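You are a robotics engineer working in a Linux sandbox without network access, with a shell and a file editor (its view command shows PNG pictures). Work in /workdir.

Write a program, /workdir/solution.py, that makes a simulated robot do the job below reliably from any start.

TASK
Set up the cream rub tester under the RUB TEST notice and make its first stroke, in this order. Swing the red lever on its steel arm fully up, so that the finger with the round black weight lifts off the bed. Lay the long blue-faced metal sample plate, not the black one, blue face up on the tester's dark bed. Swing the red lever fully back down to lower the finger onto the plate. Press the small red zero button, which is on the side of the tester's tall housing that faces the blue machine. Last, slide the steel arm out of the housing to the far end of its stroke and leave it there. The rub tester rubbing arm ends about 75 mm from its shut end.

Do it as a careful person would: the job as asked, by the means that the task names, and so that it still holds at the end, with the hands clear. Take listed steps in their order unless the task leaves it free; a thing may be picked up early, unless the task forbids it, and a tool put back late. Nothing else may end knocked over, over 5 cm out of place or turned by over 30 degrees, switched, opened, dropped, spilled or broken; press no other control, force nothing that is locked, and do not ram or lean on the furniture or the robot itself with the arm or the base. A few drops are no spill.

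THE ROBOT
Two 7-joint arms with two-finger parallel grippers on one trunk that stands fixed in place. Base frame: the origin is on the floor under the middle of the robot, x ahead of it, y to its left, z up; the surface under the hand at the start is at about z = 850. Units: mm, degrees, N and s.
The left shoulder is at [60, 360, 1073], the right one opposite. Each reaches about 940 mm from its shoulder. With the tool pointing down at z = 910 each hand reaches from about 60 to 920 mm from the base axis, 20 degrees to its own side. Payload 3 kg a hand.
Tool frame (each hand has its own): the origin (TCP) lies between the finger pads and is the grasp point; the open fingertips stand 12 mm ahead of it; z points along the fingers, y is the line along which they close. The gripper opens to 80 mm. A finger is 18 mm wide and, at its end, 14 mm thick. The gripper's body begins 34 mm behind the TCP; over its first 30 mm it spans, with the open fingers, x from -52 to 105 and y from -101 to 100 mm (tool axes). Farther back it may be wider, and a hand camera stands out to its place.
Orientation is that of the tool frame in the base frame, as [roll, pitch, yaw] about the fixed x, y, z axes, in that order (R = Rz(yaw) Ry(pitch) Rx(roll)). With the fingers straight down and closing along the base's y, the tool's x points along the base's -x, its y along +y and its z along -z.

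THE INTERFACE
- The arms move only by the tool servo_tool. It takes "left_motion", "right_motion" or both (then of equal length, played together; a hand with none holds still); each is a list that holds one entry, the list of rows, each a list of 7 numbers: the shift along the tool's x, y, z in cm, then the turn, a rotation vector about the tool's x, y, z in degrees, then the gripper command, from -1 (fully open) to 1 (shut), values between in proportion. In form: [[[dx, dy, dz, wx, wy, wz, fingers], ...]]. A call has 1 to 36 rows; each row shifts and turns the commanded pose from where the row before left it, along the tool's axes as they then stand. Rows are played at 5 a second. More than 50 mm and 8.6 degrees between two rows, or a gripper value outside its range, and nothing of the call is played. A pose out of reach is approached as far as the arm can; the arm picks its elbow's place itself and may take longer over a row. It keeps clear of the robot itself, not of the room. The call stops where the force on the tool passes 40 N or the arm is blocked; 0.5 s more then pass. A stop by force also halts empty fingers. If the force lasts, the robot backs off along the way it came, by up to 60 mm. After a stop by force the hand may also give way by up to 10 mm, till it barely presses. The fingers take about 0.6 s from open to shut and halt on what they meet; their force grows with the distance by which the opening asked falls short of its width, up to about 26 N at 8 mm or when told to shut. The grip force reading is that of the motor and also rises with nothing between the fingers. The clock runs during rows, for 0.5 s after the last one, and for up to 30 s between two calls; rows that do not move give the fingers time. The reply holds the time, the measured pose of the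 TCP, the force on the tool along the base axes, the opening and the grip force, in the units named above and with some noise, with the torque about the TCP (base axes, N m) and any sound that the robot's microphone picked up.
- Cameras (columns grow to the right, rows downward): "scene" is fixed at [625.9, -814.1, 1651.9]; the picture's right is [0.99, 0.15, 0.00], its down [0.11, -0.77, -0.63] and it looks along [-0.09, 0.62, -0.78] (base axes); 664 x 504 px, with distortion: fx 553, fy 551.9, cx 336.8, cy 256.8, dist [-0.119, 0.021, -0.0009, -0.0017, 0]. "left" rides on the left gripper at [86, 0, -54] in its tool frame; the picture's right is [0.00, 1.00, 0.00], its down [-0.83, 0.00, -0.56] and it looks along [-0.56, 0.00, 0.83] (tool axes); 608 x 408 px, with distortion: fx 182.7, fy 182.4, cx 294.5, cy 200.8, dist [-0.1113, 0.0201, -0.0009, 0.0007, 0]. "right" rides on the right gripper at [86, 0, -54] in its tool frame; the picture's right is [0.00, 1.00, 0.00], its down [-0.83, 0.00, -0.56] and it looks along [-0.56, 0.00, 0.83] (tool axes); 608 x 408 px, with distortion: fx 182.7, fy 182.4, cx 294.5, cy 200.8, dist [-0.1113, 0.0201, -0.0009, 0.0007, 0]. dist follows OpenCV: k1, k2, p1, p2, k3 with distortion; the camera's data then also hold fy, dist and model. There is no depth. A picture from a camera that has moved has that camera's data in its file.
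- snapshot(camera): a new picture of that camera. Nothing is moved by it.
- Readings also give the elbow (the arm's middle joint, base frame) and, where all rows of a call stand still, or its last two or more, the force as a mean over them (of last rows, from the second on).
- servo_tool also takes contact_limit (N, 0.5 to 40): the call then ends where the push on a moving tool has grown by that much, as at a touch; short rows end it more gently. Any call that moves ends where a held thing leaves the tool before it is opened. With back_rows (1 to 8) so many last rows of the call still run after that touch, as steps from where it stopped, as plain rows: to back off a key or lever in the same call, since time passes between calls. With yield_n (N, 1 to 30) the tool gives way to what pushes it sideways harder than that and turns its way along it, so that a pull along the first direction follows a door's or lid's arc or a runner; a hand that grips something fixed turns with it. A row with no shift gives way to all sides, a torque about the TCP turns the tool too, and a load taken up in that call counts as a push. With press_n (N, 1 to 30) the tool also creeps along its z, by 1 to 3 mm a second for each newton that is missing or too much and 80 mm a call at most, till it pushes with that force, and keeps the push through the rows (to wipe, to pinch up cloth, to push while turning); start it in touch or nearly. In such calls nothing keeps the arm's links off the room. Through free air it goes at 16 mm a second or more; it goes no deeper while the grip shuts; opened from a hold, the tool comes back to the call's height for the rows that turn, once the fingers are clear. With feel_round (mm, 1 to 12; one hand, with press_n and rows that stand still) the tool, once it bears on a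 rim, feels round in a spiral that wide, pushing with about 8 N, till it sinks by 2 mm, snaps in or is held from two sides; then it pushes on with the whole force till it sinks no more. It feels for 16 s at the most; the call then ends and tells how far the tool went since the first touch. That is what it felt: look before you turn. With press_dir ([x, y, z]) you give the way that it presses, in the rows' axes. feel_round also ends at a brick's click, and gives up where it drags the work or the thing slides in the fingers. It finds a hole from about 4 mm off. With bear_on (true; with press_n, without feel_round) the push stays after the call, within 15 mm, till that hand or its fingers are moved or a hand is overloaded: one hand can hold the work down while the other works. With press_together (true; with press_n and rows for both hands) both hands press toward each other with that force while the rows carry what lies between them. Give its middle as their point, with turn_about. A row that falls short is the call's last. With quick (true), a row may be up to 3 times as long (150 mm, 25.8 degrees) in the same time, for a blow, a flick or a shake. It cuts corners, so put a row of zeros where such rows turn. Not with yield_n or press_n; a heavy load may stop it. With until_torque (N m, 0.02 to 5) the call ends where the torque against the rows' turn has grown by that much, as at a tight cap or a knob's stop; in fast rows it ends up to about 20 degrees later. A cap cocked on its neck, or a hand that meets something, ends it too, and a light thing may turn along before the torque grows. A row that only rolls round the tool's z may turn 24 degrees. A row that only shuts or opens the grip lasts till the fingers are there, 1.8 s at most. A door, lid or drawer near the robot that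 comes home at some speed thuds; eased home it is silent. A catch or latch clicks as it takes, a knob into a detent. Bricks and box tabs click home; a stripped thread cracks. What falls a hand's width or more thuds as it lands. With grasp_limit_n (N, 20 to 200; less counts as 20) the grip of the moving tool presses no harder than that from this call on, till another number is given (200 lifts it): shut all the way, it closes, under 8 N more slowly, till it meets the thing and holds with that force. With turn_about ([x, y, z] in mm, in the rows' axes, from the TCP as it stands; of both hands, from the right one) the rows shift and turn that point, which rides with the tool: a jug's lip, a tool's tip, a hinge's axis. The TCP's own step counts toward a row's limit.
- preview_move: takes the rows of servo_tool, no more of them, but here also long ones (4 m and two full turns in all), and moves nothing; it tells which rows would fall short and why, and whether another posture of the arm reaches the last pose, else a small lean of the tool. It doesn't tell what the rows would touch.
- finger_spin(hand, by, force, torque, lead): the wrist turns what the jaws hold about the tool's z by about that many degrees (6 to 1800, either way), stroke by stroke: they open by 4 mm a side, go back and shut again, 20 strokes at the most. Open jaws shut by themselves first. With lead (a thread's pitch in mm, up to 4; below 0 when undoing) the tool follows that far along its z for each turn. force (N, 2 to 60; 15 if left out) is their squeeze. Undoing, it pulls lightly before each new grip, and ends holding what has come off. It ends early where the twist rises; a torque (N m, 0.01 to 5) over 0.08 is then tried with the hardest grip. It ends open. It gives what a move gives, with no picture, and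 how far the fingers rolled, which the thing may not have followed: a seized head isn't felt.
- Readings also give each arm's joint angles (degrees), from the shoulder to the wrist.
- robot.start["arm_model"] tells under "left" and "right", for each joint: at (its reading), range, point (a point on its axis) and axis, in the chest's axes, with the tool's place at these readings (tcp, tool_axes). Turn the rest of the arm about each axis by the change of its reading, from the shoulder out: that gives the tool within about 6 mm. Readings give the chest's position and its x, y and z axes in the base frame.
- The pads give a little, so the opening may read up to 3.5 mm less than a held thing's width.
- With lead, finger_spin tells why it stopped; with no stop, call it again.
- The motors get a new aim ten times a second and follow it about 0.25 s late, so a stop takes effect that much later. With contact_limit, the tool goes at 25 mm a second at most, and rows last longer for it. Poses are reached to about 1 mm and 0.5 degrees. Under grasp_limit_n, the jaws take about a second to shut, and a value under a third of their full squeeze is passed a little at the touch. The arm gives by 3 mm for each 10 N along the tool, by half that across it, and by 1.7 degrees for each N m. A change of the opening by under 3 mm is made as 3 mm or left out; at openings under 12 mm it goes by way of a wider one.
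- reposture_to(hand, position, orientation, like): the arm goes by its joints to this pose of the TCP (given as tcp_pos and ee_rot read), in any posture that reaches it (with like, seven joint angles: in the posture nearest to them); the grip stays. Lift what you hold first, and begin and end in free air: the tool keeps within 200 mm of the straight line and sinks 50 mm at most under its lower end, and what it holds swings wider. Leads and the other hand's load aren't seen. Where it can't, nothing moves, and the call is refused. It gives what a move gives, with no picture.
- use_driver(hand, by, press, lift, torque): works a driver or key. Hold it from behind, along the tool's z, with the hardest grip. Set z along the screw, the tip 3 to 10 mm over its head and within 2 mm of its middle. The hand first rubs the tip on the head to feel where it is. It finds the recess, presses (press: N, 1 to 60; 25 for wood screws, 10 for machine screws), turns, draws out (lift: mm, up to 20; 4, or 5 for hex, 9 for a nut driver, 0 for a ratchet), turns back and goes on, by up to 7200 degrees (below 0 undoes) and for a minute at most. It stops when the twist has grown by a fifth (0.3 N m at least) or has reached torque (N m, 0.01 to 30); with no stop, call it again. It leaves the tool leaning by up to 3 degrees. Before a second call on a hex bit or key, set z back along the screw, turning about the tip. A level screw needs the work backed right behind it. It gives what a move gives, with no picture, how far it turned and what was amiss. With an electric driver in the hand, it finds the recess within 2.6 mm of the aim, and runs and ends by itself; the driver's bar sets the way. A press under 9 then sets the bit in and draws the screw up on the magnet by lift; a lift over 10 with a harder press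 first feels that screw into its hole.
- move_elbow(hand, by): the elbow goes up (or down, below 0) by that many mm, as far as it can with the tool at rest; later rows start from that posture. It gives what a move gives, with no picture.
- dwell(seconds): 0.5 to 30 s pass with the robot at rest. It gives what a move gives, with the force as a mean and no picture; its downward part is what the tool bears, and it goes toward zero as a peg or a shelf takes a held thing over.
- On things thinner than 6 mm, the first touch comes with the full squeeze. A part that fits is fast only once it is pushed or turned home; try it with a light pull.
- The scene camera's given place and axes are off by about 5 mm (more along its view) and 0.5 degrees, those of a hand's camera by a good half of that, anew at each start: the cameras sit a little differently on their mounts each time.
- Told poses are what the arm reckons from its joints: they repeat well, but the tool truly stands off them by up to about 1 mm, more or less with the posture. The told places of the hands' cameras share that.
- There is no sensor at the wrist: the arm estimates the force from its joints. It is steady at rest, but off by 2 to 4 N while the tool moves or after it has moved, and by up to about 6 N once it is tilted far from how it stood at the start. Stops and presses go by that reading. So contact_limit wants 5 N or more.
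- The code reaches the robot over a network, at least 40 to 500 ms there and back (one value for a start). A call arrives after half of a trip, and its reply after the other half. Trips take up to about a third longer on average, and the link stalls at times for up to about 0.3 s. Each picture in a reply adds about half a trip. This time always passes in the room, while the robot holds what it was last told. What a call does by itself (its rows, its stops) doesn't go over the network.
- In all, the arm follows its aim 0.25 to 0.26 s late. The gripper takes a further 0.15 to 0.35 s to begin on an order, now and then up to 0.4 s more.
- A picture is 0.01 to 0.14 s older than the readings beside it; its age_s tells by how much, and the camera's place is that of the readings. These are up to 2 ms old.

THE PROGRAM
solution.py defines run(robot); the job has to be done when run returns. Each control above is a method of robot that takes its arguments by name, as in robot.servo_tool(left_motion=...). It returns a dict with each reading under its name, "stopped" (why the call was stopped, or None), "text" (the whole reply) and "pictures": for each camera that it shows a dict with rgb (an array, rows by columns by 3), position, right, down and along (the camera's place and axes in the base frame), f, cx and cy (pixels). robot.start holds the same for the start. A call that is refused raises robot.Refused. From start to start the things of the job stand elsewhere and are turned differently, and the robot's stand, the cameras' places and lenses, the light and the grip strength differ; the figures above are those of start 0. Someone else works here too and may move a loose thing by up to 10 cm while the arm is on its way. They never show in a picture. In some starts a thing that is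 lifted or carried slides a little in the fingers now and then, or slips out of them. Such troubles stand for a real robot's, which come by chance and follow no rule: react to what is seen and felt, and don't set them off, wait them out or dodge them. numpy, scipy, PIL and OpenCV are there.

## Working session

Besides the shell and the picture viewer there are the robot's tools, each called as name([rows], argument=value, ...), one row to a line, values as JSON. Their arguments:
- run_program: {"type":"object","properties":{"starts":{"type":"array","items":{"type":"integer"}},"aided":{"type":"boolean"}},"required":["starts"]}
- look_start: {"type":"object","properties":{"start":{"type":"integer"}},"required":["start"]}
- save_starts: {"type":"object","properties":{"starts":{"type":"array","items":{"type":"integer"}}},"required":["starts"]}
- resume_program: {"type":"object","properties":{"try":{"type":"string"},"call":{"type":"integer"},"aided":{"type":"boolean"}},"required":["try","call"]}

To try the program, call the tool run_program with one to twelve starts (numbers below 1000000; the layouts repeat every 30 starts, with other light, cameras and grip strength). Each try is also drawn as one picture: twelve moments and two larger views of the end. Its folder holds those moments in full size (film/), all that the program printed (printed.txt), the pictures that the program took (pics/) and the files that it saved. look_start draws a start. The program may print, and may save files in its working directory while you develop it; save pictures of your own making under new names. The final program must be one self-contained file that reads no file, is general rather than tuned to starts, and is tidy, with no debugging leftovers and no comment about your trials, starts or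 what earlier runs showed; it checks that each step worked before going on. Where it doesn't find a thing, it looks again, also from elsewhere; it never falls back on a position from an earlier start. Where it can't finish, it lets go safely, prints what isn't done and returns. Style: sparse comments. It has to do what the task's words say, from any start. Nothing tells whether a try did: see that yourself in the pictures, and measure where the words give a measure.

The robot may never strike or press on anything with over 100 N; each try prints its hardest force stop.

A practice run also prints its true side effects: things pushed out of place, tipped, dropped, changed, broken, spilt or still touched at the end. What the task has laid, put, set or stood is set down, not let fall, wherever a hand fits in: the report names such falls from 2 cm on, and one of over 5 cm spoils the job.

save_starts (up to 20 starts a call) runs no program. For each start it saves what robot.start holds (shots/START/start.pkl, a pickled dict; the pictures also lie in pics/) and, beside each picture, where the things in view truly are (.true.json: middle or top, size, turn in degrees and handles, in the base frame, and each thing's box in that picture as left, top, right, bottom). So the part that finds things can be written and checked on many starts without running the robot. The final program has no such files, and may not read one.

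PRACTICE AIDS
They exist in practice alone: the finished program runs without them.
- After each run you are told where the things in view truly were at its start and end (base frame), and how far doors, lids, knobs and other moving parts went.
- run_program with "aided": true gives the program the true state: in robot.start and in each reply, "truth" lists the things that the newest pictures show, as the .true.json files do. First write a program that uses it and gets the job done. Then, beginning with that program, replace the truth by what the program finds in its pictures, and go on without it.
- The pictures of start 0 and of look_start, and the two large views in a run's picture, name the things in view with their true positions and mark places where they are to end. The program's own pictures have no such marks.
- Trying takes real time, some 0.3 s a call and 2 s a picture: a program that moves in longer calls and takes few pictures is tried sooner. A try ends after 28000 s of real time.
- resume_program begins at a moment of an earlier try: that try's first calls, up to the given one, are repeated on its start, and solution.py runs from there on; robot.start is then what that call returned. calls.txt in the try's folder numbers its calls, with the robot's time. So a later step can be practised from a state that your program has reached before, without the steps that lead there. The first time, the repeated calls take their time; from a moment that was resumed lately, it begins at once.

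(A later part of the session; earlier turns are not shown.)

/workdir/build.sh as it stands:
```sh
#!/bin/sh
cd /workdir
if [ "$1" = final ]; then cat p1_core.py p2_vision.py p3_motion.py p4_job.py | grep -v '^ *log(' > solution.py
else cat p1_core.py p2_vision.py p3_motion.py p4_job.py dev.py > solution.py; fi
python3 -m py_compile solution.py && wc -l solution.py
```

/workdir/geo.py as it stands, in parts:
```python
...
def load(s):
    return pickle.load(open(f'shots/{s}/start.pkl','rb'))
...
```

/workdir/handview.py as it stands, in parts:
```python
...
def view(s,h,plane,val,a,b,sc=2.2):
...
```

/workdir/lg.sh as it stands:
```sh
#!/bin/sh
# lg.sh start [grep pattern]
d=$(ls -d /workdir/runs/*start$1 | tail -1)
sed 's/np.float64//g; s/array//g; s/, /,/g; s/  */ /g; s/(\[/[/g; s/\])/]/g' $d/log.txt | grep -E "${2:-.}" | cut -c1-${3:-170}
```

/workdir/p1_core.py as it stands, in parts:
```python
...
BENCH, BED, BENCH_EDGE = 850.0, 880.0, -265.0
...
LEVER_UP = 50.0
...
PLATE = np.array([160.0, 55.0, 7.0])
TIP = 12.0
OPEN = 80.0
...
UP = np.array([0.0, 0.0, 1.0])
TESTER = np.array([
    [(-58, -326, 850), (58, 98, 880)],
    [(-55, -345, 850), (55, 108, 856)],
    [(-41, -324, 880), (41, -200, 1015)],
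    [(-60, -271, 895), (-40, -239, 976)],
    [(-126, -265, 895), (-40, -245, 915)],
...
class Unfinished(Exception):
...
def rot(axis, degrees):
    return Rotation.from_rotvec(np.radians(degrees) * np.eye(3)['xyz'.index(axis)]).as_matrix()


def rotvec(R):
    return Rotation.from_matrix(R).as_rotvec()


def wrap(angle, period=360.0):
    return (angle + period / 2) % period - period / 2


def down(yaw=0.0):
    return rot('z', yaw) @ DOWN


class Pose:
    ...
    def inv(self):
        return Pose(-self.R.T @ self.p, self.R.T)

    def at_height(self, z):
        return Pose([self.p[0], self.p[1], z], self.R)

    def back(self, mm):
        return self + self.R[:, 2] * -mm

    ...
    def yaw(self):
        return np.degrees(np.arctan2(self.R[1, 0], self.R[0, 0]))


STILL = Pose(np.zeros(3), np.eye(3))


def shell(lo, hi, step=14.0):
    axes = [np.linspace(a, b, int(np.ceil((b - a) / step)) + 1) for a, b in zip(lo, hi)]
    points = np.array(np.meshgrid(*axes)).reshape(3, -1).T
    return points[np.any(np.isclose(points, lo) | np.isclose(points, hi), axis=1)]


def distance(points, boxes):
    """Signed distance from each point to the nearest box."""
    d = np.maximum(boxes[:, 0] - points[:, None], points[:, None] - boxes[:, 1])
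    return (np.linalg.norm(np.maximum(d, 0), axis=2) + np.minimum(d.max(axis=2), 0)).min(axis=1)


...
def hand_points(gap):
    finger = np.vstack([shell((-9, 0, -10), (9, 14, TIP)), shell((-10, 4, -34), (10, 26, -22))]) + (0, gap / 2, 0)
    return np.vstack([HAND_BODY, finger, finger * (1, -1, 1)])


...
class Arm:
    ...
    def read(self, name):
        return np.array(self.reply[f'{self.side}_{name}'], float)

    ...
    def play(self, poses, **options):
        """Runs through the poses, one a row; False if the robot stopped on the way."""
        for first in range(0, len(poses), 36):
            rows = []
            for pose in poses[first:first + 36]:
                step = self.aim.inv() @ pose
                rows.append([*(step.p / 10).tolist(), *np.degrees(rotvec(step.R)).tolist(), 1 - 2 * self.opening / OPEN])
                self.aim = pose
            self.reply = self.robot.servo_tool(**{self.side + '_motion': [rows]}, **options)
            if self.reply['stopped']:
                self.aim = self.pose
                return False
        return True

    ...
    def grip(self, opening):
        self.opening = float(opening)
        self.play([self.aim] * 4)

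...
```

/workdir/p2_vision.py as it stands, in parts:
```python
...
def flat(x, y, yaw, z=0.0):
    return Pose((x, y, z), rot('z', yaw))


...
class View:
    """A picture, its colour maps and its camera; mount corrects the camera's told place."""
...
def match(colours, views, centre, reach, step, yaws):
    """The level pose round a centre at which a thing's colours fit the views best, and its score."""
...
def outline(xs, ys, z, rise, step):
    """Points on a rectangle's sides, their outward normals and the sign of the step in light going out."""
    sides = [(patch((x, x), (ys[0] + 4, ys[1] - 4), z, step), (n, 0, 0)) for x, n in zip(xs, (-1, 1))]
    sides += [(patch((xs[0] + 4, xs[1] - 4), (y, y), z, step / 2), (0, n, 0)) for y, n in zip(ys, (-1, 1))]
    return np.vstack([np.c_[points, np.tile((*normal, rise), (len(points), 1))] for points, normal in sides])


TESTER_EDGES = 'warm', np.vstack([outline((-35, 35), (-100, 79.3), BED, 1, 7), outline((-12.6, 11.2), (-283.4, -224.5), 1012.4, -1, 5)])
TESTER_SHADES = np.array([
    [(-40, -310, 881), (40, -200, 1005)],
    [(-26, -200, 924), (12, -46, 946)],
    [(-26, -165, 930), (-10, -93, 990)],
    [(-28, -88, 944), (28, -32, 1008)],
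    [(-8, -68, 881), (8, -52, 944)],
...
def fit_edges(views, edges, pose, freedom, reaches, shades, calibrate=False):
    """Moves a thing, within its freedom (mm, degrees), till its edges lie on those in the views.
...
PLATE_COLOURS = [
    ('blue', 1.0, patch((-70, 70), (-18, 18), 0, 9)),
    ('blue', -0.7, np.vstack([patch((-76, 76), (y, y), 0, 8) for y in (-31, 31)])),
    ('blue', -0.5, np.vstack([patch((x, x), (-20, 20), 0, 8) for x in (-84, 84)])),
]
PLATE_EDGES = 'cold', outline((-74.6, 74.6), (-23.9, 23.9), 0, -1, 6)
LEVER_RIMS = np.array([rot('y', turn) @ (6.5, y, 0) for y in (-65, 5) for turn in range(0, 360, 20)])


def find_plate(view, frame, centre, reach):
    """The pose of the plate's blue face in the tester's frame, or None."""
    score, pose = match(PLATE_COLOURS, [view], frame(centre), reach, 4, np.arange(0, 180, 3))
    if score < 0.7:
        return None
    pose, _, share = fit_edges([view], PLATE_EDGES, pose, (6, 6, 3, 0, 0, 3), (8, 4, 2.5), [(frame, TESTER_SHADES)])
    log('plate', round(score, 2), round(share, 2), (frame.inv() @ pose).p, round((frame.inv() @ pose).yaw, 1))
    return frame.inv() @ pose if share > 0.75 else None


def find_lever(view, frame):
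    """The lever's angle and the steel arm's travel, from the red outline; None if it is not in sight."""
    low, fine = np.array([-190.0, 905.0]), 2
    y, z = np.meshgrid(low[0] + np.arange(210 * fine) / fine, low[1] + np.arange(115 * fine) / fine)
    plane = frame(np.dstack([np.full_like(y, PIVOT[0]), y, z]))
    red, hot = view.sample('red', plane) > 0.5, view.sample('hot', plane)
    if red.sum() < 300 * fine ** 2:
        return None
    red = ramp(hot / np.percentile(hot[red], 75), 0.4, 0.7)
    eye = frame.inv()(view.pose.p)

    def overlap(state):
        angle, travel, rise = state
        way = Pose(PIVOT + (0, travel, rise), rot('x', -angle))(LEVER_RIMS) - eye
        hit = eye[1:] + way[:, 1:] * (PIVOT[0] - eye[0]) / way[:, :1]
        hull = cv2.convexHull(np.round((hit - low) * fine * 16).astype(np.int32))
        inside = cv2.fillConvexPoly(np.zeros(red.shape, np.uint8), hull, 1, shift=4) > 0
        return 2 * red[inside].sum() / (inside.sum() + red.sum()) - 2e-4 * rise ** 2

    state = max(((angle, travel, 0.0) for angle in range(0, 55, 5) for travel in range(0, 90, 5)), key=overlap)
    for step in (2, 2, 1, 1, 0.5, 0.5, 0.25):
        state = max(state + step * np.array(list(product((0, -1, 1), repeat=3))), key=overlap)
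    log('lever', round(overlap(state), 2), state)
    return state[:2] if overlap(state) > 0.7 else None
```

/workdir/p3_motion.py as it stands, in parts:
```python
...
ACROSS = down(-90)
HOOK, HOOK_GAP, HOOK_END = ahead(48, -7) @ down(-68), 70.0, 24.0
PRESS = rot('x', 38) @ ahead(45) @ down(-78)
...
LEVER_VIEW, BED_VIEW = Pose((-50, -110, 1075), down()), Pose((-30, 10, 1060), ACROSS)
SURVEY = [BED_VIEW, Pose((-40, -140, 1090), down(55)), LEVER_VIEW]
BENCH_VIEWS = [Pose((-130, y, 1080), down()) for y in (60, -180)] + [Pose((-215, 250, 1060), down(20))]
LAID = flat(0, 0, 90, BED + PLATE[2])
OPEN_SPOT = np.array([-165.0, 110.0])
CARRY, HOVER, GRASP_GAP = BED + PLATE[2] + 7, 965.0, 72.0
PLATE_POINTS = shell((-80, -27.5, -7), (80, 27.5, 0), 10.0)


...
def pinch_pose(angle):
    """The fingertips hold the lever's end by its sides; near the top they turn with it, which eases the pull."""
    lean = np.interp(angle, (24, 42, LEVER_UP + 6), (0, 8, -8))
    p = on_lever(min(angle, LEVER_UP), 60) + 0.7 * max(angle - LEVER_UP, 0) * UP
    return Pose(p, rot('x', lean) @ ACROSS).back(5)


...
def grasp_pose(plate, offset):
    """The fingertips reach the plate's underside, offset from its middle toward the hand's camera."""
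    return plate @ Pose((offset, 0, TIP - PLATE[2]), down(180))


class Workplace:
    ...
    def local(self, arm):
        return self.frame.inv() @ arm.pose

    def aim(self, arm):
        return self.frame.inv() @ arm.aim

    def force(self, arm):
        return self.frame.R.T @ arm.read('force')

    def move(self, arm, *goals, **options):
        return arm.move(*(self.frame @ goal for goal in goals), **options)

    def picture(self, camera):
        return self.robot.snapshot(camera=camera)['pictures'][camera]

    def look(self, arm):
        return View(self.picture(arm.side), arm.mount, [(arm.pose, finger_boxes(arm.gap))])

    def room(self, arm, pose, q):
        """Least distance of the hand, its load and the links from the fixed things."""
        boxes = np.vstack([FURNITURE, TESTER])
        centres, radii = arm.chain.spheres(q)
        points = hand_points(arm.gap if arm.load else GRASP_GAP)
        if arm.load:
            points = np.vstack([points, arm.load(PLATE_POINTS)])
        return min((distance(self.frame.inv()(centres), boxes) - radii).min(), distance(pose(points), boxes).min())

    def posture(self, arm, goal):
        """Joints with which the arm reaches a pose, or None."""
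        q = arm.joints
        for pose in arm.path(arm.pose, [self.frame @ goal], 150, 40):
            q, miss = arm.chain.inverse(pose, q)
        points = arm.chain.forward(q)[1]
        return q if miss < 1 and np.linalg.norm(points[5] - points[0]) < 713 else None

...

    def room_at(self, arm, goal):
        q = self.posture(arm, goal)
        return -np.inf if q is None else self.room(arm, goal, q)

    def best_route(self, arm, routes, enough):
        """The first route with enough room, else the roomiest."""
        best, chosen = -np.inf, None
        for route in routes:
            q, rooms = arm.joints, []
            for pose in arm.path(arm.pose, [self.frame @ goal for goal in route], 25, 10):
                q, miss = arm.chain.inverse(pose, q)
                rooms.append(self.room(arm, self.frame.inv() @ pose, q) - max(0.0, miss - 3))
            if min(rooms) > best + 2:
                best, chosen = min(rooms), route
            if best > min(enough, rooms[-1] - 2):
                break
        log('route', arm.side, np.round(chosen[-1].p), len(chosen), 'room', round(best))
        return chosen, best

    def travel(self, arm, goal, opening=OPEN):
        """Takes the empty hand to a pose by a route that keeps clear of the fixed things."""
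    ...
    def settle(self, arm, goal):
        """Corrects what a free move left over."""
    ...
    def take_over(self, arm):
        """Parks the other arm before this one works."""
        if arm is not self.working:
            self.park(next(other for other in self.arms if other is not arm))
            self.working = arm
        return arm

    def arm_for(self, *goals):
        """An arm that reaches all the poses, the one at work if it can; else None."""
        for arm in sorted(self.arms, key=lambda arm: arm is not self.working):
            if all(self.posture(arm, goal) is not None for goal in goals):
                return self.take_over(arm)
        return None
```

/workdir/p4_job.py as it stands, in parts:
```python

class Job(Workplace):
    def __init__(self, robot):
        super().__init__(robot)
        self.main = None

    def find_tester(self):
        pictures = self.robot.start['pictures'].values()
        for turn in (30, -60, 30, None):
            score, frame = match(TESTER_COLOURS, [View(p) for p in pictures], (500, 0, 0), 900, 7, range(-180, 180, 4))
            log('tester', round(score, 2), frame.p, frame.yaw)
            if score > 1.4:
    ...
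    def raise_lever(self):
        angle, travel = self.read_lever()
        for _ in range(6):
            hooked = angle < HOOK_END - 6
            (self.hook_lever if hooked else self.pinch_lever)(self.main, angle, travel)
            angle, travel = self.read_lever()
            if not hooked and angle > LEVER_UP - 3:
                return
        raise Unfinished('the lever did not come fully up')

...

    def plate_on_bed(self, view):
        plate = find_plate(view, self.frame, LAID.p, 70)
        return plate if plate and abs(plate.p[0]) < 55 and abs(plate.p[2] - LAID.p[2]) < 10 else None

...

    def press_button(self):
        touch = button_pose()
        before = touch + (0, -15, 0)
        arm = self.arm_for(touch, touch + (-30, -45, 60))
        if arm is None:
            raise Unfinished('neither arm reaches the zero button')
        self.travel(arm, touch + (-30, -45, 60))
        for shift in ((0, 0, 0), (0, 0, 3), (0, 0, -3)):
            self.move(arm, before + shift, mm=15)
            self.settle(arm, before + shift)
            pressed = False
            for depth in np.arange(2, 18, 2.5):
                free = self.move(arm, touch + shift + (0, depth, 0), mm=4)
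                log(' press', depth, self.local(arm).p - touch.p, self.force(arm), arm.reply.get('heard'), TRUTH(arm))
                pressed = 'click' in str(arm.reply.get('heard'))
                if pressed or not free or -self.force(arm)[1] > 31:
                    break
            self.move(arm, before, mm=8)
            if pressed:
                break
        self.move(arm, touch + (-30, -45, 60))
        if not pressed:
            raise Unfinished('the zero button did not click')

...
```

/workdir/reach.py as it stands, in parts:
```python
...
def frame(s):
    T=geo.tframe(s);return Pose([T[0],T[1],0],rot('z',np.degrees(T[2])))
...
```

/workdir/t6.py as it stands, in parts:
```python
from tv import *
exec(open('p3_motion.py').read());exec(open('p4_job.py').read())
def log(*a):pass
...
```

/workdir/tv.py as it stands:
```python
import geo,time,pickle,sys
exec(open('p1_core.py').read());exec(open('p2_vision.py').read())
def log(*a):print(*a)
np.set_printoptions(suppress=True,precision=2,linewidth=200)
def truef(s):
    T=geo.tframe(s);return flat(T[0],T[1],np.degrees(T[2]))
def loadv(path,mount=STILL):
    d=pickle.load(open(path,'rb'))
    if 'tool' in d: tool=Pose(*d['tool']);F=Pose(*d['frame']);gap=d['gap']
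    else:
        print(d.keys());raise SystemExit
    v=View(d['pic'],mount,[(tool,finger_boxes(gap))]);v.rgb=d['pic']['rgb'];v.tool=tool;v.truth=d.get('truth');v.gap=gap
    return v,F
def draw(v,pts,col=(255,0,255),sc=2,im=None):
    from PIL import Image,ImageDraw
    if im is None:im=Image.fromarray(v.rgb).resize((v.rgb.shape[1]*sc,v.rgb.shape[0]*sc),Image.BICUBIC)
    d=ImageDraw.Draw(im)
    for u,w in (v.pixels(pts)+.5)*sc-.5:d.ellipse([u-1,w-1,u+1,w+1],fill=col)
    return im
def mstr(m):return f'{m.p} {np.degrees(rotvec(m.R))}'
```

```bash
cd /workdir
python3 - <<'E'
s=open('p2_vision.py').read()
s=s.replace("outline((-12.6, 11.2), (-283.4, -224.5), 1012.4, -1, 5)","outline((-12.4, 11.6), (-283.7, -224.2), 1011.8, -1, 5)")
a=s.index("def find_plate");b=s.index("def find_lever")
s=s[:a]+'''def over_bed(plate):
    return abs(plate.p[0]) < 58 and abs(plate.p[1]) < 98


def find_plate(view, frame, centre, reach):
    """The pose of the plate's blue face in the tester's frame, level or leaning, or None."""
    tries = [match(PLATE_COLOURS, [view], frame((*centre, z + PLATE[2])), reach, 4, range(0, 180, 3))
             for z in (BENCH, (BENCH + BED) / 2, BED)]
    score, pose = max(tries, key=lambda found: found[0])
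    if score < 0.5:
        return None
    shades = [(frame, TESTER_SHADES)]
    pose, _, share = fit_edges([view], PLATE_EDGES, pose, (10, 10, 10, 10, 6, 3), (12, 8, 4, 2.5), shades)
    plate, eye = frame.inv() @ pose, frame.inv()(view.pose.p)
    log('plate', round(score, 2), round(share, 2), plate.p, round(plate.yaw, 1), 'tilt', round(plate.tilt, 1))
    if share < 0.8 or not BENCH - 25 < plate.p[2] < BED + 30:
        return None
    if plate.tilt > 5 and distance(plate(PLATE_POINTS), TESTER).min() < 15:
        return plate
    height = (BED if over_bed(plate) else BENCH) + PLATE[2]
    x, y, _ = eye + (plate.p - eye) * (height - eye[2]) / (plate.p[2] - eye[2])
    pose, _, share = fit_edges([view], PLATE_EDGES, frame @ flat(x, y, plate.yaw, height), (6, 6, 1, 0, 0, 3), (5, 2.5), shades)
    log(' level', round(share, 2), (frame.inv() @ pose).p, round((frame.inv() @ pose).yaw, 1))
    return (frame.inv() @ pose).at_height(height) if share > 0.7 else None


'''+s[b:]
s=s.replace("LEVER_RIMS =","PLATE_POINTS = shell((-80, -27.5, -7), (80, 27.5, 0), 10.0)\nLEVER_RIMS =")
open('p2_vision.py','w').write(s)
s=open('p1_core.py').read()
s=s.replace("""        return np.degrees(np.arctan2(self.R[1, 0], self.R[0, 0]))
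""","""        return np.degrees(np.arctan2(self.R[1, 0], self.R[0, 0]))

    @property
    def tilt(self):
        return np.degrees(np.arccos(np.clip(self.R[2, 2], -1, 1)))
""")
s=s.replace("""            if self.reply['stopped']:
""","""            if self.reply['stopped']:
                log('  stop', self.side, self.reply['stopped'][:90], self.pose.p - pose.p, self.read('force'))
""")
open('p1_core.py','w').write(s)
s=open('p3_motion.py').read()
s=s.replace("PLATE_POINTS = shell((-80, -27.5, -7), (80, 27.5, 0), 10.0)\n","").replace("70.0, 24.0","70.0, 28.0").replace("ACROSS).back(5)","ACROSS).back(6.5)").replace("(24, 42, LEVER_UP + 6)","(28, 43, LEVER_UP + 6)")
open('p3_motion.py','w').write(s)
E
cat > t8.py <<'E'
from tv import *
import glob
for r in sys.argv[1:]:
  for fn in sorted(glob.glob(f'runs/{r}/look*.pkl'))[6:int(18)]:
    d=pickle.load(open(fn,'rb'))
    if d['load']:continue
    v,F=loadv(fn,Pose(*d['mount']))
    print(fn[-10:-4],[(F.inv()(t['centre']).round(1),round(wrap(t['yaw']-F.yaw,180)),t['tilt']) for t in v.truth if 'sample plate' in t['name'] and F.inv()(t['centre'])[1]>-70],end=' ');t=time.time()
    p=find_plate(v,F,(-60,80),480);print('   ->',p is not None,round(time.time()-t,1))
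E
python3 t8.py 012_start2 010_start0 2>&1 | sed 's/array//'
```

```text
look07 [(([-159.4,  320.9,  853. ]), 68, 0)]    -> False 0.4
look08 [(([-159.4,  320.9,  853. ]), 68, 0)] plate 0.95 1.0 [-160.08  321.97  856.84] 68.3 tilt 0.5
 level 1.0 [-160.04  322.24  857.01] 68.1
   -> True 0.4
look09 [(([-163.8,  110.1,  853. ]), 68, 0)] plate 0.96 1.0 [-164.86  111.22  857.27] 68.2 tilt 0.5
 level 1.0 [-164.74  111.24  857.11] 68.1
   -> True 0.4
look10 [(([-163.8,  110.1,  853. ]), 68, 0)] plate 0.96 1.0 [-164.31  110.89  855.86] 68.0 tilt 0.6
 level 1.0 [-164.51  110.27  857.1 ] 68.0
   -> True 0.4
look12 [(([-106. ,   24.9,  872. ]), -41, 14)] plate 0.94 1.0 [-105.53   26.73  877.23] 139.7 tilt 14.9
   -> True 0.5
look13 [(([-106. ,   24.9,  872. ]), -41, 14)] plate 0.94 1.0 [-105.94   26.39  876.32] 139.6 tilt 14.8
   -> True 0.4
look14 [(([-106. ,   24.9,  872. ]), -41, 14)] plate 0.91 1.0 [-106.58   26.    873.75] 139.2 tilt 13.6
   -> True 0.4
look15 [(([-106. ,   24.9,  872. ]), -41, 14)] plate 0.91 1.0 [-106.69   25.93  873.73] 139.2 tilt 13.7
   -> True 0.5
look16 [(([-106. ,   24.9,  872. ]), -41, 14)] plate 0.91 1.0 [-107.01   26.27  874.87] 139.1 tilt 13.4
   -> True 0.4
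look17 [(([-106. ,   24.9,  872. ]), -41, 14)] plate 0.91 1.0 [-106.6    26.    873.89] 139.1 tilt 14.1
   -> True 0.4
look18 [(([-106. ,   24.9,  872. ]), -41, 14)] plate 0.91 1.0 [-107.01   26.1   874.75] 139.1 tilt 13.2
   -> True 0.4
look07 [(([-214.7,  299.2,  853. ]), -45, 0)]    -> False 0.3
look08 [(([-214.7,  299.2,  853. ]), -45, 0)] plate 0.97 1.0 [-215.94  301.23  859.68] 134.7 tilt 0.2
 level 1.0 [-214.85  299.91  857.4 ] 134.7
   -> True 0.5
look09 [(([-214.7,  299.2,  853. ]), -45, 0)] plate 0.96 1.0 [-215.55  300.54  858.78] 134.7 tilt 0.6
 level 1.0 [-215.05  300.02  857.41] 134.8
   -> True 0.5
look11 [(([-150.3,  103.7,  853. ]), -73, 0)] plate 0.94 0.96 [-148.47  105.18  857.27] 107.4 tilt 0.6
 level 0.96 [-148.48  105.19  857.25] 107.4
   -> True 0.5
look12 [(([-150.3,  103.7,  853. ]), -73, 0)] plate 0.95 0.96 [-148.86  104.49  857.23] 107.4 tilt 0.7
 level 0.97 [-148.73  104.56  857.46] 107.5
   -> True 0.4
look13 [(([-150.3,  103.7,  853. ]), -73, 0)] plate 0.95 1.0 [-149.64  104.08  857.26] 107.4 tilt 0.7
 level 1.0 [-149.6   103.8   856.75] 107.5
   -> True 0.4
look14 [(([-150.3,  103.7,  853. ]), -73, 0)] plate 0.95 0.98 [-148.66  104.76  857.13] 107.2 tilt 0.6
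 level 0.98 [-148.6   104.9   857.35] 107.4
   -> True 0.4
look15 [(([-150.3,  103.7,  853. ]), -73, 0)] plate 0.94 0.98 [-148.94  104.78  858.05] 107.2 tilt 0.3
 level 0.98 [-149.17  104.97  857.68] 107.4
   -> True 0.4
look16 [(([-150.3,  103.7,  853. ]), -73, 0)] plate 0.95 1.0 [-150.01  105.56  857.5 ] 107.3 tilt 0.3
 level 1.0 [-149.96  105.28  856.96] 107.3
   -> True 0.5
look17 [(([-139.7,  162.8,  853. ]), -73, 0)] plate 0.61 0.61 [-138.65  162.13  857.67] 107.6 tilt 2.0
   -> False 0.4
look18 [(([-139.7,  162.8,  853. ]), -73, 0)] plate 0.61 0.61 [-138.6   162.32  856.71] 107.4 tilt 0.9
   -> False 0.4
```

```bash
cd /workdir && python3 - <<'E'
s=open('p4_job.py').read()
a=s.index("    def plate_on_bed");b=s.index("    def press_button")
s=s[:a]+'''    def sight_plate(self, view, centre=(-60, 80), reach=480):
        return find_plate(view, self.frame, centre, reach)

    def seek_plate(self):
        """Looks for the blue plate with the hand's and the room's cameras, then from other places."""
        plate = self.sight_plate(self.look(self.working)) or self.sight_plate(View(self.picture('scene')))
        for pose in BENCH_VIEWS:
            if plate is None and self.arm_for(pose):
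                self.travel(self.working, pose)
                plate = self.sight_plate(self.look(self.working))
        if plate is None:
            raise Unfinished('the blue plate was not found')
        return plate

    def choose_grasp(self, plate):
        """The roomiest grasp with which the plate can go under the finger, or None."""
        arm, options = self.main, []
        for turn, (rank, offset) in product((0, 180), enumerate((38, 30, 50))):
            grasp = grasp_pose(plate @ flat(0, 0, turn), offset)
            lowest = grasp + (0, 0, 12 if over_bed(plate) else 0)
            room = min(self.room_at(arm, lowest), self.room_at(arm, grasp.at_height(HOVER)))
            if room > 9:
                twist = self.twist(arm, grasp, grasp_pose(LAID, offset))
                options.append((min(room, 22) - 1.5 * rank - twist / 40, grasp))
        return max(options, key=lambda option: option[0])[1] if options else None

    def choose_drag(self, plate):
        """An arm, and the pose in which its shut fingertips stand on the plate's middle."""
        options = []
        for arm, yaw in product(self.arms, range(-180, 180, 15)):
            press = Pose(plate.p + TIP * UP, down(yaw))
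            room = min(self.room_at(arm, press, 0), self.room_at(arm, press.at_height(HOVER)))
            if room > 3:
                options.append((min(room, 30) - 8 * (arm is not self.main) - abs(yaw) / 40, arm, press))
        if not options:
            raise Unfinished('no hand gets at the blue plate')
        return max(options, key=lambda option: option[0])[1:]

    def touch_down(self, arm, pose, margin):
        """Lowers the hand till it touches; how far above the pose that was."""
        self.move(arm, pose + margin * UP, mm=15)
        self.settle(arm, pose + margin * UP)
        self.move(arm, pose + -5 * UP, mm=2, contact_limit=6)
        log('touch', self.local(arm).p - pose.p, self.force(arm))
        return self.local(arm).p[2] - pose.p[2]

    def drag_plate(self, arm, plate, press):
        """Draws the plate over the bench into the open."""
        arm.grip(0)
        if self.touch_down(arm, press, 22) > -4:
            start = self.local(arm)
            arm.load = start.inv() @ plate
            ends = [start + (*(share * (OPEN_SPOT - plate.p[:2])), 0) for share in (1, 0.6, 0.3)]
            end = next((end for end in ends if self.posture(arm, end) is not None), ends[-1])
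            routes = [[Pose((x, *start.p[1:]), start.R), end] for x in (end.p[0], -200)] + [[end]]
            routes += [[start + (0, y, 0), end + (0, y, 0)] for y in (-15, 15)]
            self.move(arm, *self.best_route(arm, routes, 8)[0], mm=8, press_n=8)
            log('dragged', self.local(arm).p, self.force(arm))
        arm.load, arm.aim = None, arm.pose
        self.move(arm, self.local(arm).at_height(HOVER), mm=15)
        arm.grip(OPEN)

    def holds_plate(self, arm):
        return abs(arm.gap - PLATE[1]) < 4

    def check_load(self, arm):
        """Measures the plate's pose in the fingers; False if it is gone or has slid too far."""
        if not self.holds_plate(arm):
            log('load gone', arm.gap)
            return False
        pose, _, share = fit_edges(
            [self.look(arm)], PLATE_EDGES, arm.pose @ arm.load, (8, 1, 3, 2, 5, 1), (22, 10, 4, 2.5), [])
        arm.load = arm.pose.inv() @ pose
        log('load', round(share, 2), arm.load.p, np.degrees(rotvec(arm.load.R @ down(180))), round(arm.gap, 1))
        return share > 0.6 and arm.load.p[0] < -24 and arm.load.tilt > 172

    def pick_plate(self, arm, plate, grasp):
        if self.touch_down(arm, grasp, 11) > 3.5:
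            return False
        self.move(arm, self.local(arm) + 0.7 * UP)
        arm.grip(0)
        if not self.holds_plate(arm):
            return False
        arm.load = self.local(arm).inv() @ Pose(plate.p, grasp.R @ down(180))
        self.move(arm, self.aim(arm) + ((HIGH if over_bed(plate) else LOW) - plate.p[2]) * UP, mm=6)
        return self.check_load(arm)

    def carry_plate(self, arm):
        """Carries the plate just above the bench to the bed's side; False if it did not get there."""
        start = self.aim(arm) @ arm.load
        routes = []
        for x, y in (OPEN_SPOT, (-185, 40), (-210, 190)):
            turn = [flat(x, y, plate.yaw, LOW) for plate in (start, BESIDE)]
            routes += [[*turn, BESIDE], [flat(min(x, -200), start.p[1], start.yaw, LOW), *turn, BESIDE]]
        routes = [[plate @ arm.load.inv() for plate in route] for route in [[BESIDE]] + routes]
        route, room = self.best_route(arm, routes, 14)
        return room > 0 and self.move(arm, *route, mm=20, degrees=6) and self.check_load(arm)

    def put_plate(self, arm):
        """Slips the plate in from the side, under the raised finger, and lowers it between the stops."""
        def bring(plate, **options):
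            return self.move(arm, plate @ arm.load.inv(), **options)

        if not over_bed(self.local(arm) @ arm.load):
            if not self.carry_plate(arm):
                return
            bring(BESIDE.at_height(HIGH), mm=10)
        if bring(LAID.at_height(HIGH), mm=5, contact_limit=8):
            if self.check_load(arm):
                bring(LAID.at_height(HIGH))
                bring(LAID + -4 * UP, mm=2, contact_limit=6)
                log('put', (self.local(arm) @ arm.load).p, self.force(arm))
                arm.load = None
        elif self.holds_plate(arm):
            bring(BESIDE.at_height(HIGH), mm=10)

    def let_go(self, arm):
        """Sets down whatever the hand holds and lifts the open hand."""
        if arm.load and self.holds_plate(arm):
            self.move(arm, self.local(arm).at_height(BENCH + TIP - 4), mm=3, contact_limit=6)
        arm.load = None
        arm.grip(max(GRASP_GAP, arm.opening))
        here = self.local(arm)
        self.move(arm, here.at_height(max(here.p[2], HOVER)), mm=15)

    def advance_plate(self, plate):
        """Takes the plate a stage nearer its place; returns where it was last seen from close by, or None."""
        leans = plate.tilt > 3
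        grasp = None if leans else self.choose_grasp(plate)
        arm, pose = (self.main, grasp) if grasp else self.choose_drag(plate)
        log('grasp' if grasp else 'drag', arm.side, pose.p, round(pose.yaw))
        self.travel(self.take_over(arm), pose.at_height(HOVER), GRASP_GAP)
        seen = self.sight_plate(self.look(arm), plate.p[:2], 130)
        if seen is None or seated(seen):
            return seen
        turn = wrap(seen.yaw - plate.yaw, 180)
        if np.linalg.norm(seen.p - plate.p) > 6 or abs(turn) > 3 or (seen.tilt > 3) != leans:
            return seen
        pose = Pose(seen.p, rot('z', turn)) @ (pose + -plate.p)
        if not grasp:
            self.drag_plate(arm, seen, pose)
            return None
        if self.pick_plate(arm, seen, pose):
            self.put_plate(arm)
        self.let_go(arm)
        self.travel(arm, BED_VIEW)
        return self.sight_plate(self.look(arm))

    def lay_plate(self):
        plate = None
        for _ in range(20):
            plate = self.advance_plate(plate or self.seek_plate())
            if plate and seated(plate):
                return
        raise Unfinished('the plate could not be laid on the bed')

'''+s[b:]
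s=s.replace('''

class Job(Workplace):''','''

def seated(plate):
    return abs(plate.p[0]) < 6 and abs(plate.p[1]) < 3.5 and abs(wrap(plate.yaw - 90, 180)) < 3 and plate.tilt < 3


class Job(Workplace):''')
s=s.replace("hooked = angle < HOOK_END - 6","hooked = angle < HOOK_END - 4.5")
s=s.replace("""                free = self.move(arm, touch + shift + (0, depth, 0), mm=4)
""","""                home = pressed
                free = self.move(arm, touch + shift + (0, depth, 0), mm=4)
""").replace("""                pressed = 'click' in str(arm.reply.get('heard'))
                if pressed or not free""","""                pressed = pressed or 'click' in str(arm.reply.get('heard'))
                if home or not free""")
open('p4_job.py','w').write(s)
s=open('p3_motion.py').read()
s=s.replace("BENCH_VIEWS = [Pose((-130, y, 1080), down()) for y in (60, -180)] + [Pose((-215, 250, 1060), down(20))]","BENCH_VIEWS = [Pose((-130, 60, 1080), down()), Pose((-215, 250, 1060), down(20)), BED_VIEW, Pose((-130, -180, 1080), down())]")
s=s.replace("LAID = flat(0, 0, 90, BED + PLATE[2])\n","").replace("CARRY, HOVER, GRASP_GAP = BED + PLATE[2] + 7, 965.0, 72.0","LOW, HIGH = BENCH + PLATE[2] + 15, BED + PLATE[2] + 7\nLAID, BESIDE = flat(0, 0, 90, BED + PLATE[2]), flat(-120, 0, 90, LOW)\nHOVER, GRASP_GAP = 965.0, 72.0")
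s=s.replace("def room(self, arm, pose, q):","def room(self, arm, pose, q, gap):").replace("points = hand_points(arm.gap if arm.load else GRASP_GAP)","points = hand_points(gap)")
s=s.replace("def room_at(self, arm, goal):","def room_at(self, arm, goal, gap=GRASP_GAP):").replace("else self.room(arm, goal, q)","else self.room(arm, goal, q, gap)")
s=s.replace("self.room(arm, self.frame.inv() @ pose, q) -","self.room(arm, self.frame.inv() @ pose, q, arm.gap if arm.load else arm.opening) -")
open('p3_motion.py','w').write(s)
E
./build.sh
```

```text
1027 solution.py
```

run_program(starts=[2], aided=true)

```text
start 2: the program ran to its end; ended at 217 s after 120 calls; force stops 0; side effects: none; picture: runs/013_start2/film.png
truly, at the start (base frame, mm): rub tester lift lever middle [487.0, -824.0, 936.0], turned to -0.0 degrees (shut 0.0, open 50.0); rub sample plate middle [708.0, -406.0, 853.0], turned 23.0 degrees; rub tester bed top [591.0, -746.0, 880.0], turned -135.0 degrees; rub tester zero button middle [366.0, -971.0, 970.0], slid to -0.0 (shut 0.0, open 4.0); rub tester rubbing arm middle [467.0, -870.0, 935.0], slid to 0.0 (shut 0.0, open 85.0); rub tester weighted finger middle [548.0, -788.0, 966.0], slid to -0.0 (shut 0.0, open 20.0)
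truly, at the end (base frame, mm): rub tester lift lever middle [542.0, -769.0, 936.0], turned to 0.0 degrees (shut 0.0, open 50.0); rub sample plate middle [591.0, -745.0, 883.0], turned -135.0 degrees; rub tester bed top [591.0, -746.0, 880.0], turned -135.0 degrees; rub tester zero button middle [366.0, -971.0, 970.0], slid to -0.0 (shut 0.0, open 4.0); rub tester rubbing arm middle [522.0, -814.0, 935.0], slid to 78.0 (shut 0.0, open 85.0)
truly, parts that move: rub tester lift lever turns from 0 (shut) to 50 (open) degrees: -0 at the start, -0 to 50 on the way, 0 at the end; rub tester zero button slides from 0 (shut) to 4 (open) mm: -0 at the start, -0 to 4 on the way, -0 at the end; rub tester rubbing arm slides from 0 (shut) to 85 (open) mm: 0 at the start, 0 to 78 on the way, 78 at the end; rub tester weighted finger slides from 0 (shut) to 20 (open) mm: -0 at the start, -0 to 20 on the way, 6.6 at the end; rub tester crank turns from 0 (shut) to 360 (open) degrees: 0 at the start, 0 to 0 on the way, 0 at the end; hinge cycler power switch turns from 0 (shut) to 90 (open) degrees: 0 at the start, 0 to 0 on the way, 0 at the end; shade booth read button slides from 0 (shut) to 4 (open) mm: -0 at the start, -0 to -0 on the way, -0 at the end; hinge cycler flex button slides from 0 (shut) to 4 (open) mm: -0 at the start, -0 to -0 on the way, -0 at the end
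Done.
```

```bash
cd /workdir && ./lg.sh 2 '^[^r]|room -?[0-9]$' | grep -v '^ swing\|^plate'
```

```text
== find the tester 0.0 0.0
tester 2.03 [ 594. -746. 0.] -48.00000000000001
look 1 10 [ -30. 9.8 1060.9] [-0.0,([-176.4, 312.2, 853. ],(71.0),0),0.0]
look 2 15 [ -39.4 -140. 1090.6] [-0.0,([-176.4, 312.2, 853. ],(71.0),0),0.0]
look 3 18 [ -49.5 -109.7 1074.9] [-0.0,([-176.4, 312.2, 853. ],(71.0),0),0.0]
survey 1.0 [ 592. -745.4 0. ] -45.298493159922046 [-0. 0.4 -3.9] [-0.2 0. -0. ]
== swing the lever up 17.7 5.1
look 4 19 [ -49.7 -109.5 1075. ] [-0.0,([-159.6, 321.2, 853. ],(68.3),0),0.0]
lever 0.95 [0.2 0.2 0.5]
look 5 46 [ -50.3 -110.2 1074.9] [31.6,([-159.6, 321.2, 853. ],(68.3),0),0.0]
lever 0.94 [32. 0.5 0.2]
look 6 72 [ -49.5 -111.3 1075.3] [49.9,([-159.6, 321.2, 853. ],(68.3),0),-0.0]
lever 0.93 [50. -1. 2.]
== lay the blue plate on the bed 72.0 5.1
look 7 72 [ -49.5 -111.3 1075.3] [49.9,([-159.6, 321.2, 853. ],(68.3),0),-0.0]
look 8 76 [-129. 60. 1080.2] [49.9,([-159.6, 321.2, 853. ],(68.3),0),-0.0]
 level 1.0 [-157.9 321.7 857.1] 68.1
drag right [-157.9 321.7 869. ] 180
settle 1.8 0.5 [ 42. 38. -56. 100. 35. 61. 21.] None
look 9 81 [-157.2 321.5 964.9] [49.9,([-159.6, 321.2, 853. ],(68.3),0),-0.0]
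 level 1.0 [-160.2 322.8 856.9] 68.1
 stop right stopped in row 14 (right hand): the force on the tool changed by as much as was asked; the [-0.1 0.2 4.8] [ 0.1 -1.2 0.8]
touch [-0.2 0. -0.2] [ 0.9 -0.8 0.8]
dragged [-163.6 110.9 869. ] [ 1.8 3.2 11.2]
look 10 100 [-163.1 109. 961.2] [49.8,([-162.8, 109. , 853. ],(67.3),0),-0.0]
 level 1.0 [-163.2 110.7 857.1] 67.5
grasp right [-177.7 75.6 862. ] -112
settle 3.8 0.3 [ 43. 3. -67. 135. 4. 44. -50.] None
look 11 104 [-177.6 75.2 964.5] [49.7,([-162.8, 109. , 853. ],(67.3),0),-0.0]
 level 1.0 [-163.9 109.9 857. ] 67.4
 stop right stopped in row 7 (right hand): the force on the tool changed by as much as was asked; the [0.4 0.6 5.4] [ 0.3 -0.7 0.7]
touch [-0.1 0.7 0.4] [ 0.7 -0.3 0.7]
look 12 112 [-179.1 75.5 877.6] [49.7,([-164.2, 109. , 869. ],(67.3),0),-0.0]
load 0.95 [-37.8 0.7 6. ] [ 0.2 -0.1 0.5] 54.7
look 13 123 [-120.9 37.8 878.5] [49.6,([-120.5, -0.3, 865. ],(-89.7),5),-0.0]
load 0.99 [-37.2 0.7 9.6] [0.5 5.1 0.4] 54.7
look 14 130 [ -1.5 38. 901.8] [49.6,([ -1. , -0.4,892. ],(-89.7),0),-0.0]
load 0.98 [-37.1 1. 9.3] [0.5 4.5 0.3] 54.7
put [ -0. 0.5 886.9] [ 0.4 -0.4 3.1]
settle 2.1 0.4 [ 27. 40. -78. 99. 41. 75. 76.] None
look 15 139 [ -30.4 8.8 1059.9] [49.5,([ -1. , -0.4,883. ],(-89.7),0),-0.0]
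 level 1.0 [ -0.6 -0.5 887. ] 89.7
== swing the lever down 139.3 5.1
look 16 143 [ -49.8 -110.3 1075.8] [49.5,([ -1. , -0.4,883. ],(-89.7),0),-0.0]
lever 0.92 [50.8 -0.2 -0.8]
look 17 170 [ -49.7 -109.9 1074. ] [-0.0,([ -1. , -0.4,883. ],(-89.7),0),-0.0]
lever 0.95 [-0.8 -0.2 1. ]
== press the zero button 169.9 5.1
settle 1.8 0.4 [-29. 26. -57. 117. 91. 68. 4.] None
 press 2.0 [-0.4 1.3 -0.8] [-0.8 -1.7 -1.7] None [-0.0,1.5,-0.0]
 press 4.5 [-0.3 3.4 -0.8] [ 0.2 -3.2 -2.1] click [-0.0,3.3,-0.0]
 press 7.0 [-0.4 4.4 -0.7] [ 1.1 -5.4 -2.4] None [-0.0,4.0,-0.0]
== slide the steel arm out 184.5 5.1
look 18 191 [ -50.1 -109.5 1073.7] [-0.0,([ -1. , -0.4,883. ],(-89.7),0),-0.0]
lever 0.94 [0.2 0.2 1. ]
settle 1.5 0.3 [ 2. 42. -64. 100. 54. 74. 56.] None
slide grip 33.9 [ 1.4 -1.4 0.1]
slid [ -7.4 -34.2 943.7] [-0.1 -4.8 0.3] None [0.0,-0.0,77.6]
look 19 212 [ -50.3 -70.4 1074.3] [0.0,([ -1. , -0.4,883. ],(-89.7),0),78.0]
lever 0.96 [ 0. 77.8 0. ]
settle 1.7 0.5 [ 32. -52. -24. 139. -19. 90. 16.] None
```

```bash
cd /workdir
cat > sm.py <<'E'
import sys,glob,re
for d in sorted(glob.glob(f'/workdir/runs/{sys.argv[1]}_start*'),key=lambda d:int(d.split('start')[1])):
    L=open(d+'/log.txt').read().replace('np.float64','').splitlines()
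    g=lambda p:[l for l in L if re.match(p,l)]
    num=lambda l:[float(x) for x in re.findall(r'-?\d+\.?\d*',l)]
    rooms=[num(l)[-1] for l in g('route')]
    F=[max(abs(x) for x in num(l)[5:8]) for l in g(' swing')]
    stops=[l for l in g('  stop') if 'as much as was asked' not in l]
    print(d.split('_')[1],'T',num(g('tester')[0])[0],'S',[num(l)[0] for l in g('survey')],'lev',[round(num(l)[1]) for l in g('lever')],'Fmax',max(F or [0]),'drag',len(g('drag ')),'touch',[num(l)[2] for l in g('touch')],'loads',len(g('load [01]')),'gone',len(g('load gone')),'put',[num(l)[:3] for l in g('put')],'room',min(rooms[1:] or [99]),'press',len(g(' press')),'soft',len(g('  stop'))-len(g('touch'))-len(g('put')),'hard',len(stops),'looks',len(g('look')))
E
python3 sm.py 013
```

```text
start2 T 2.03 S [1.0] lev [0, 32, 50, 51, -1, 0, 0] Fmax 30.7 drag 1 touch [-0.2, 0.4] loads 3 gone 0 put [[-0.0, 0.5, 886.9]] room 10.0 press 3 soft -1 hard 0 looks 19
```

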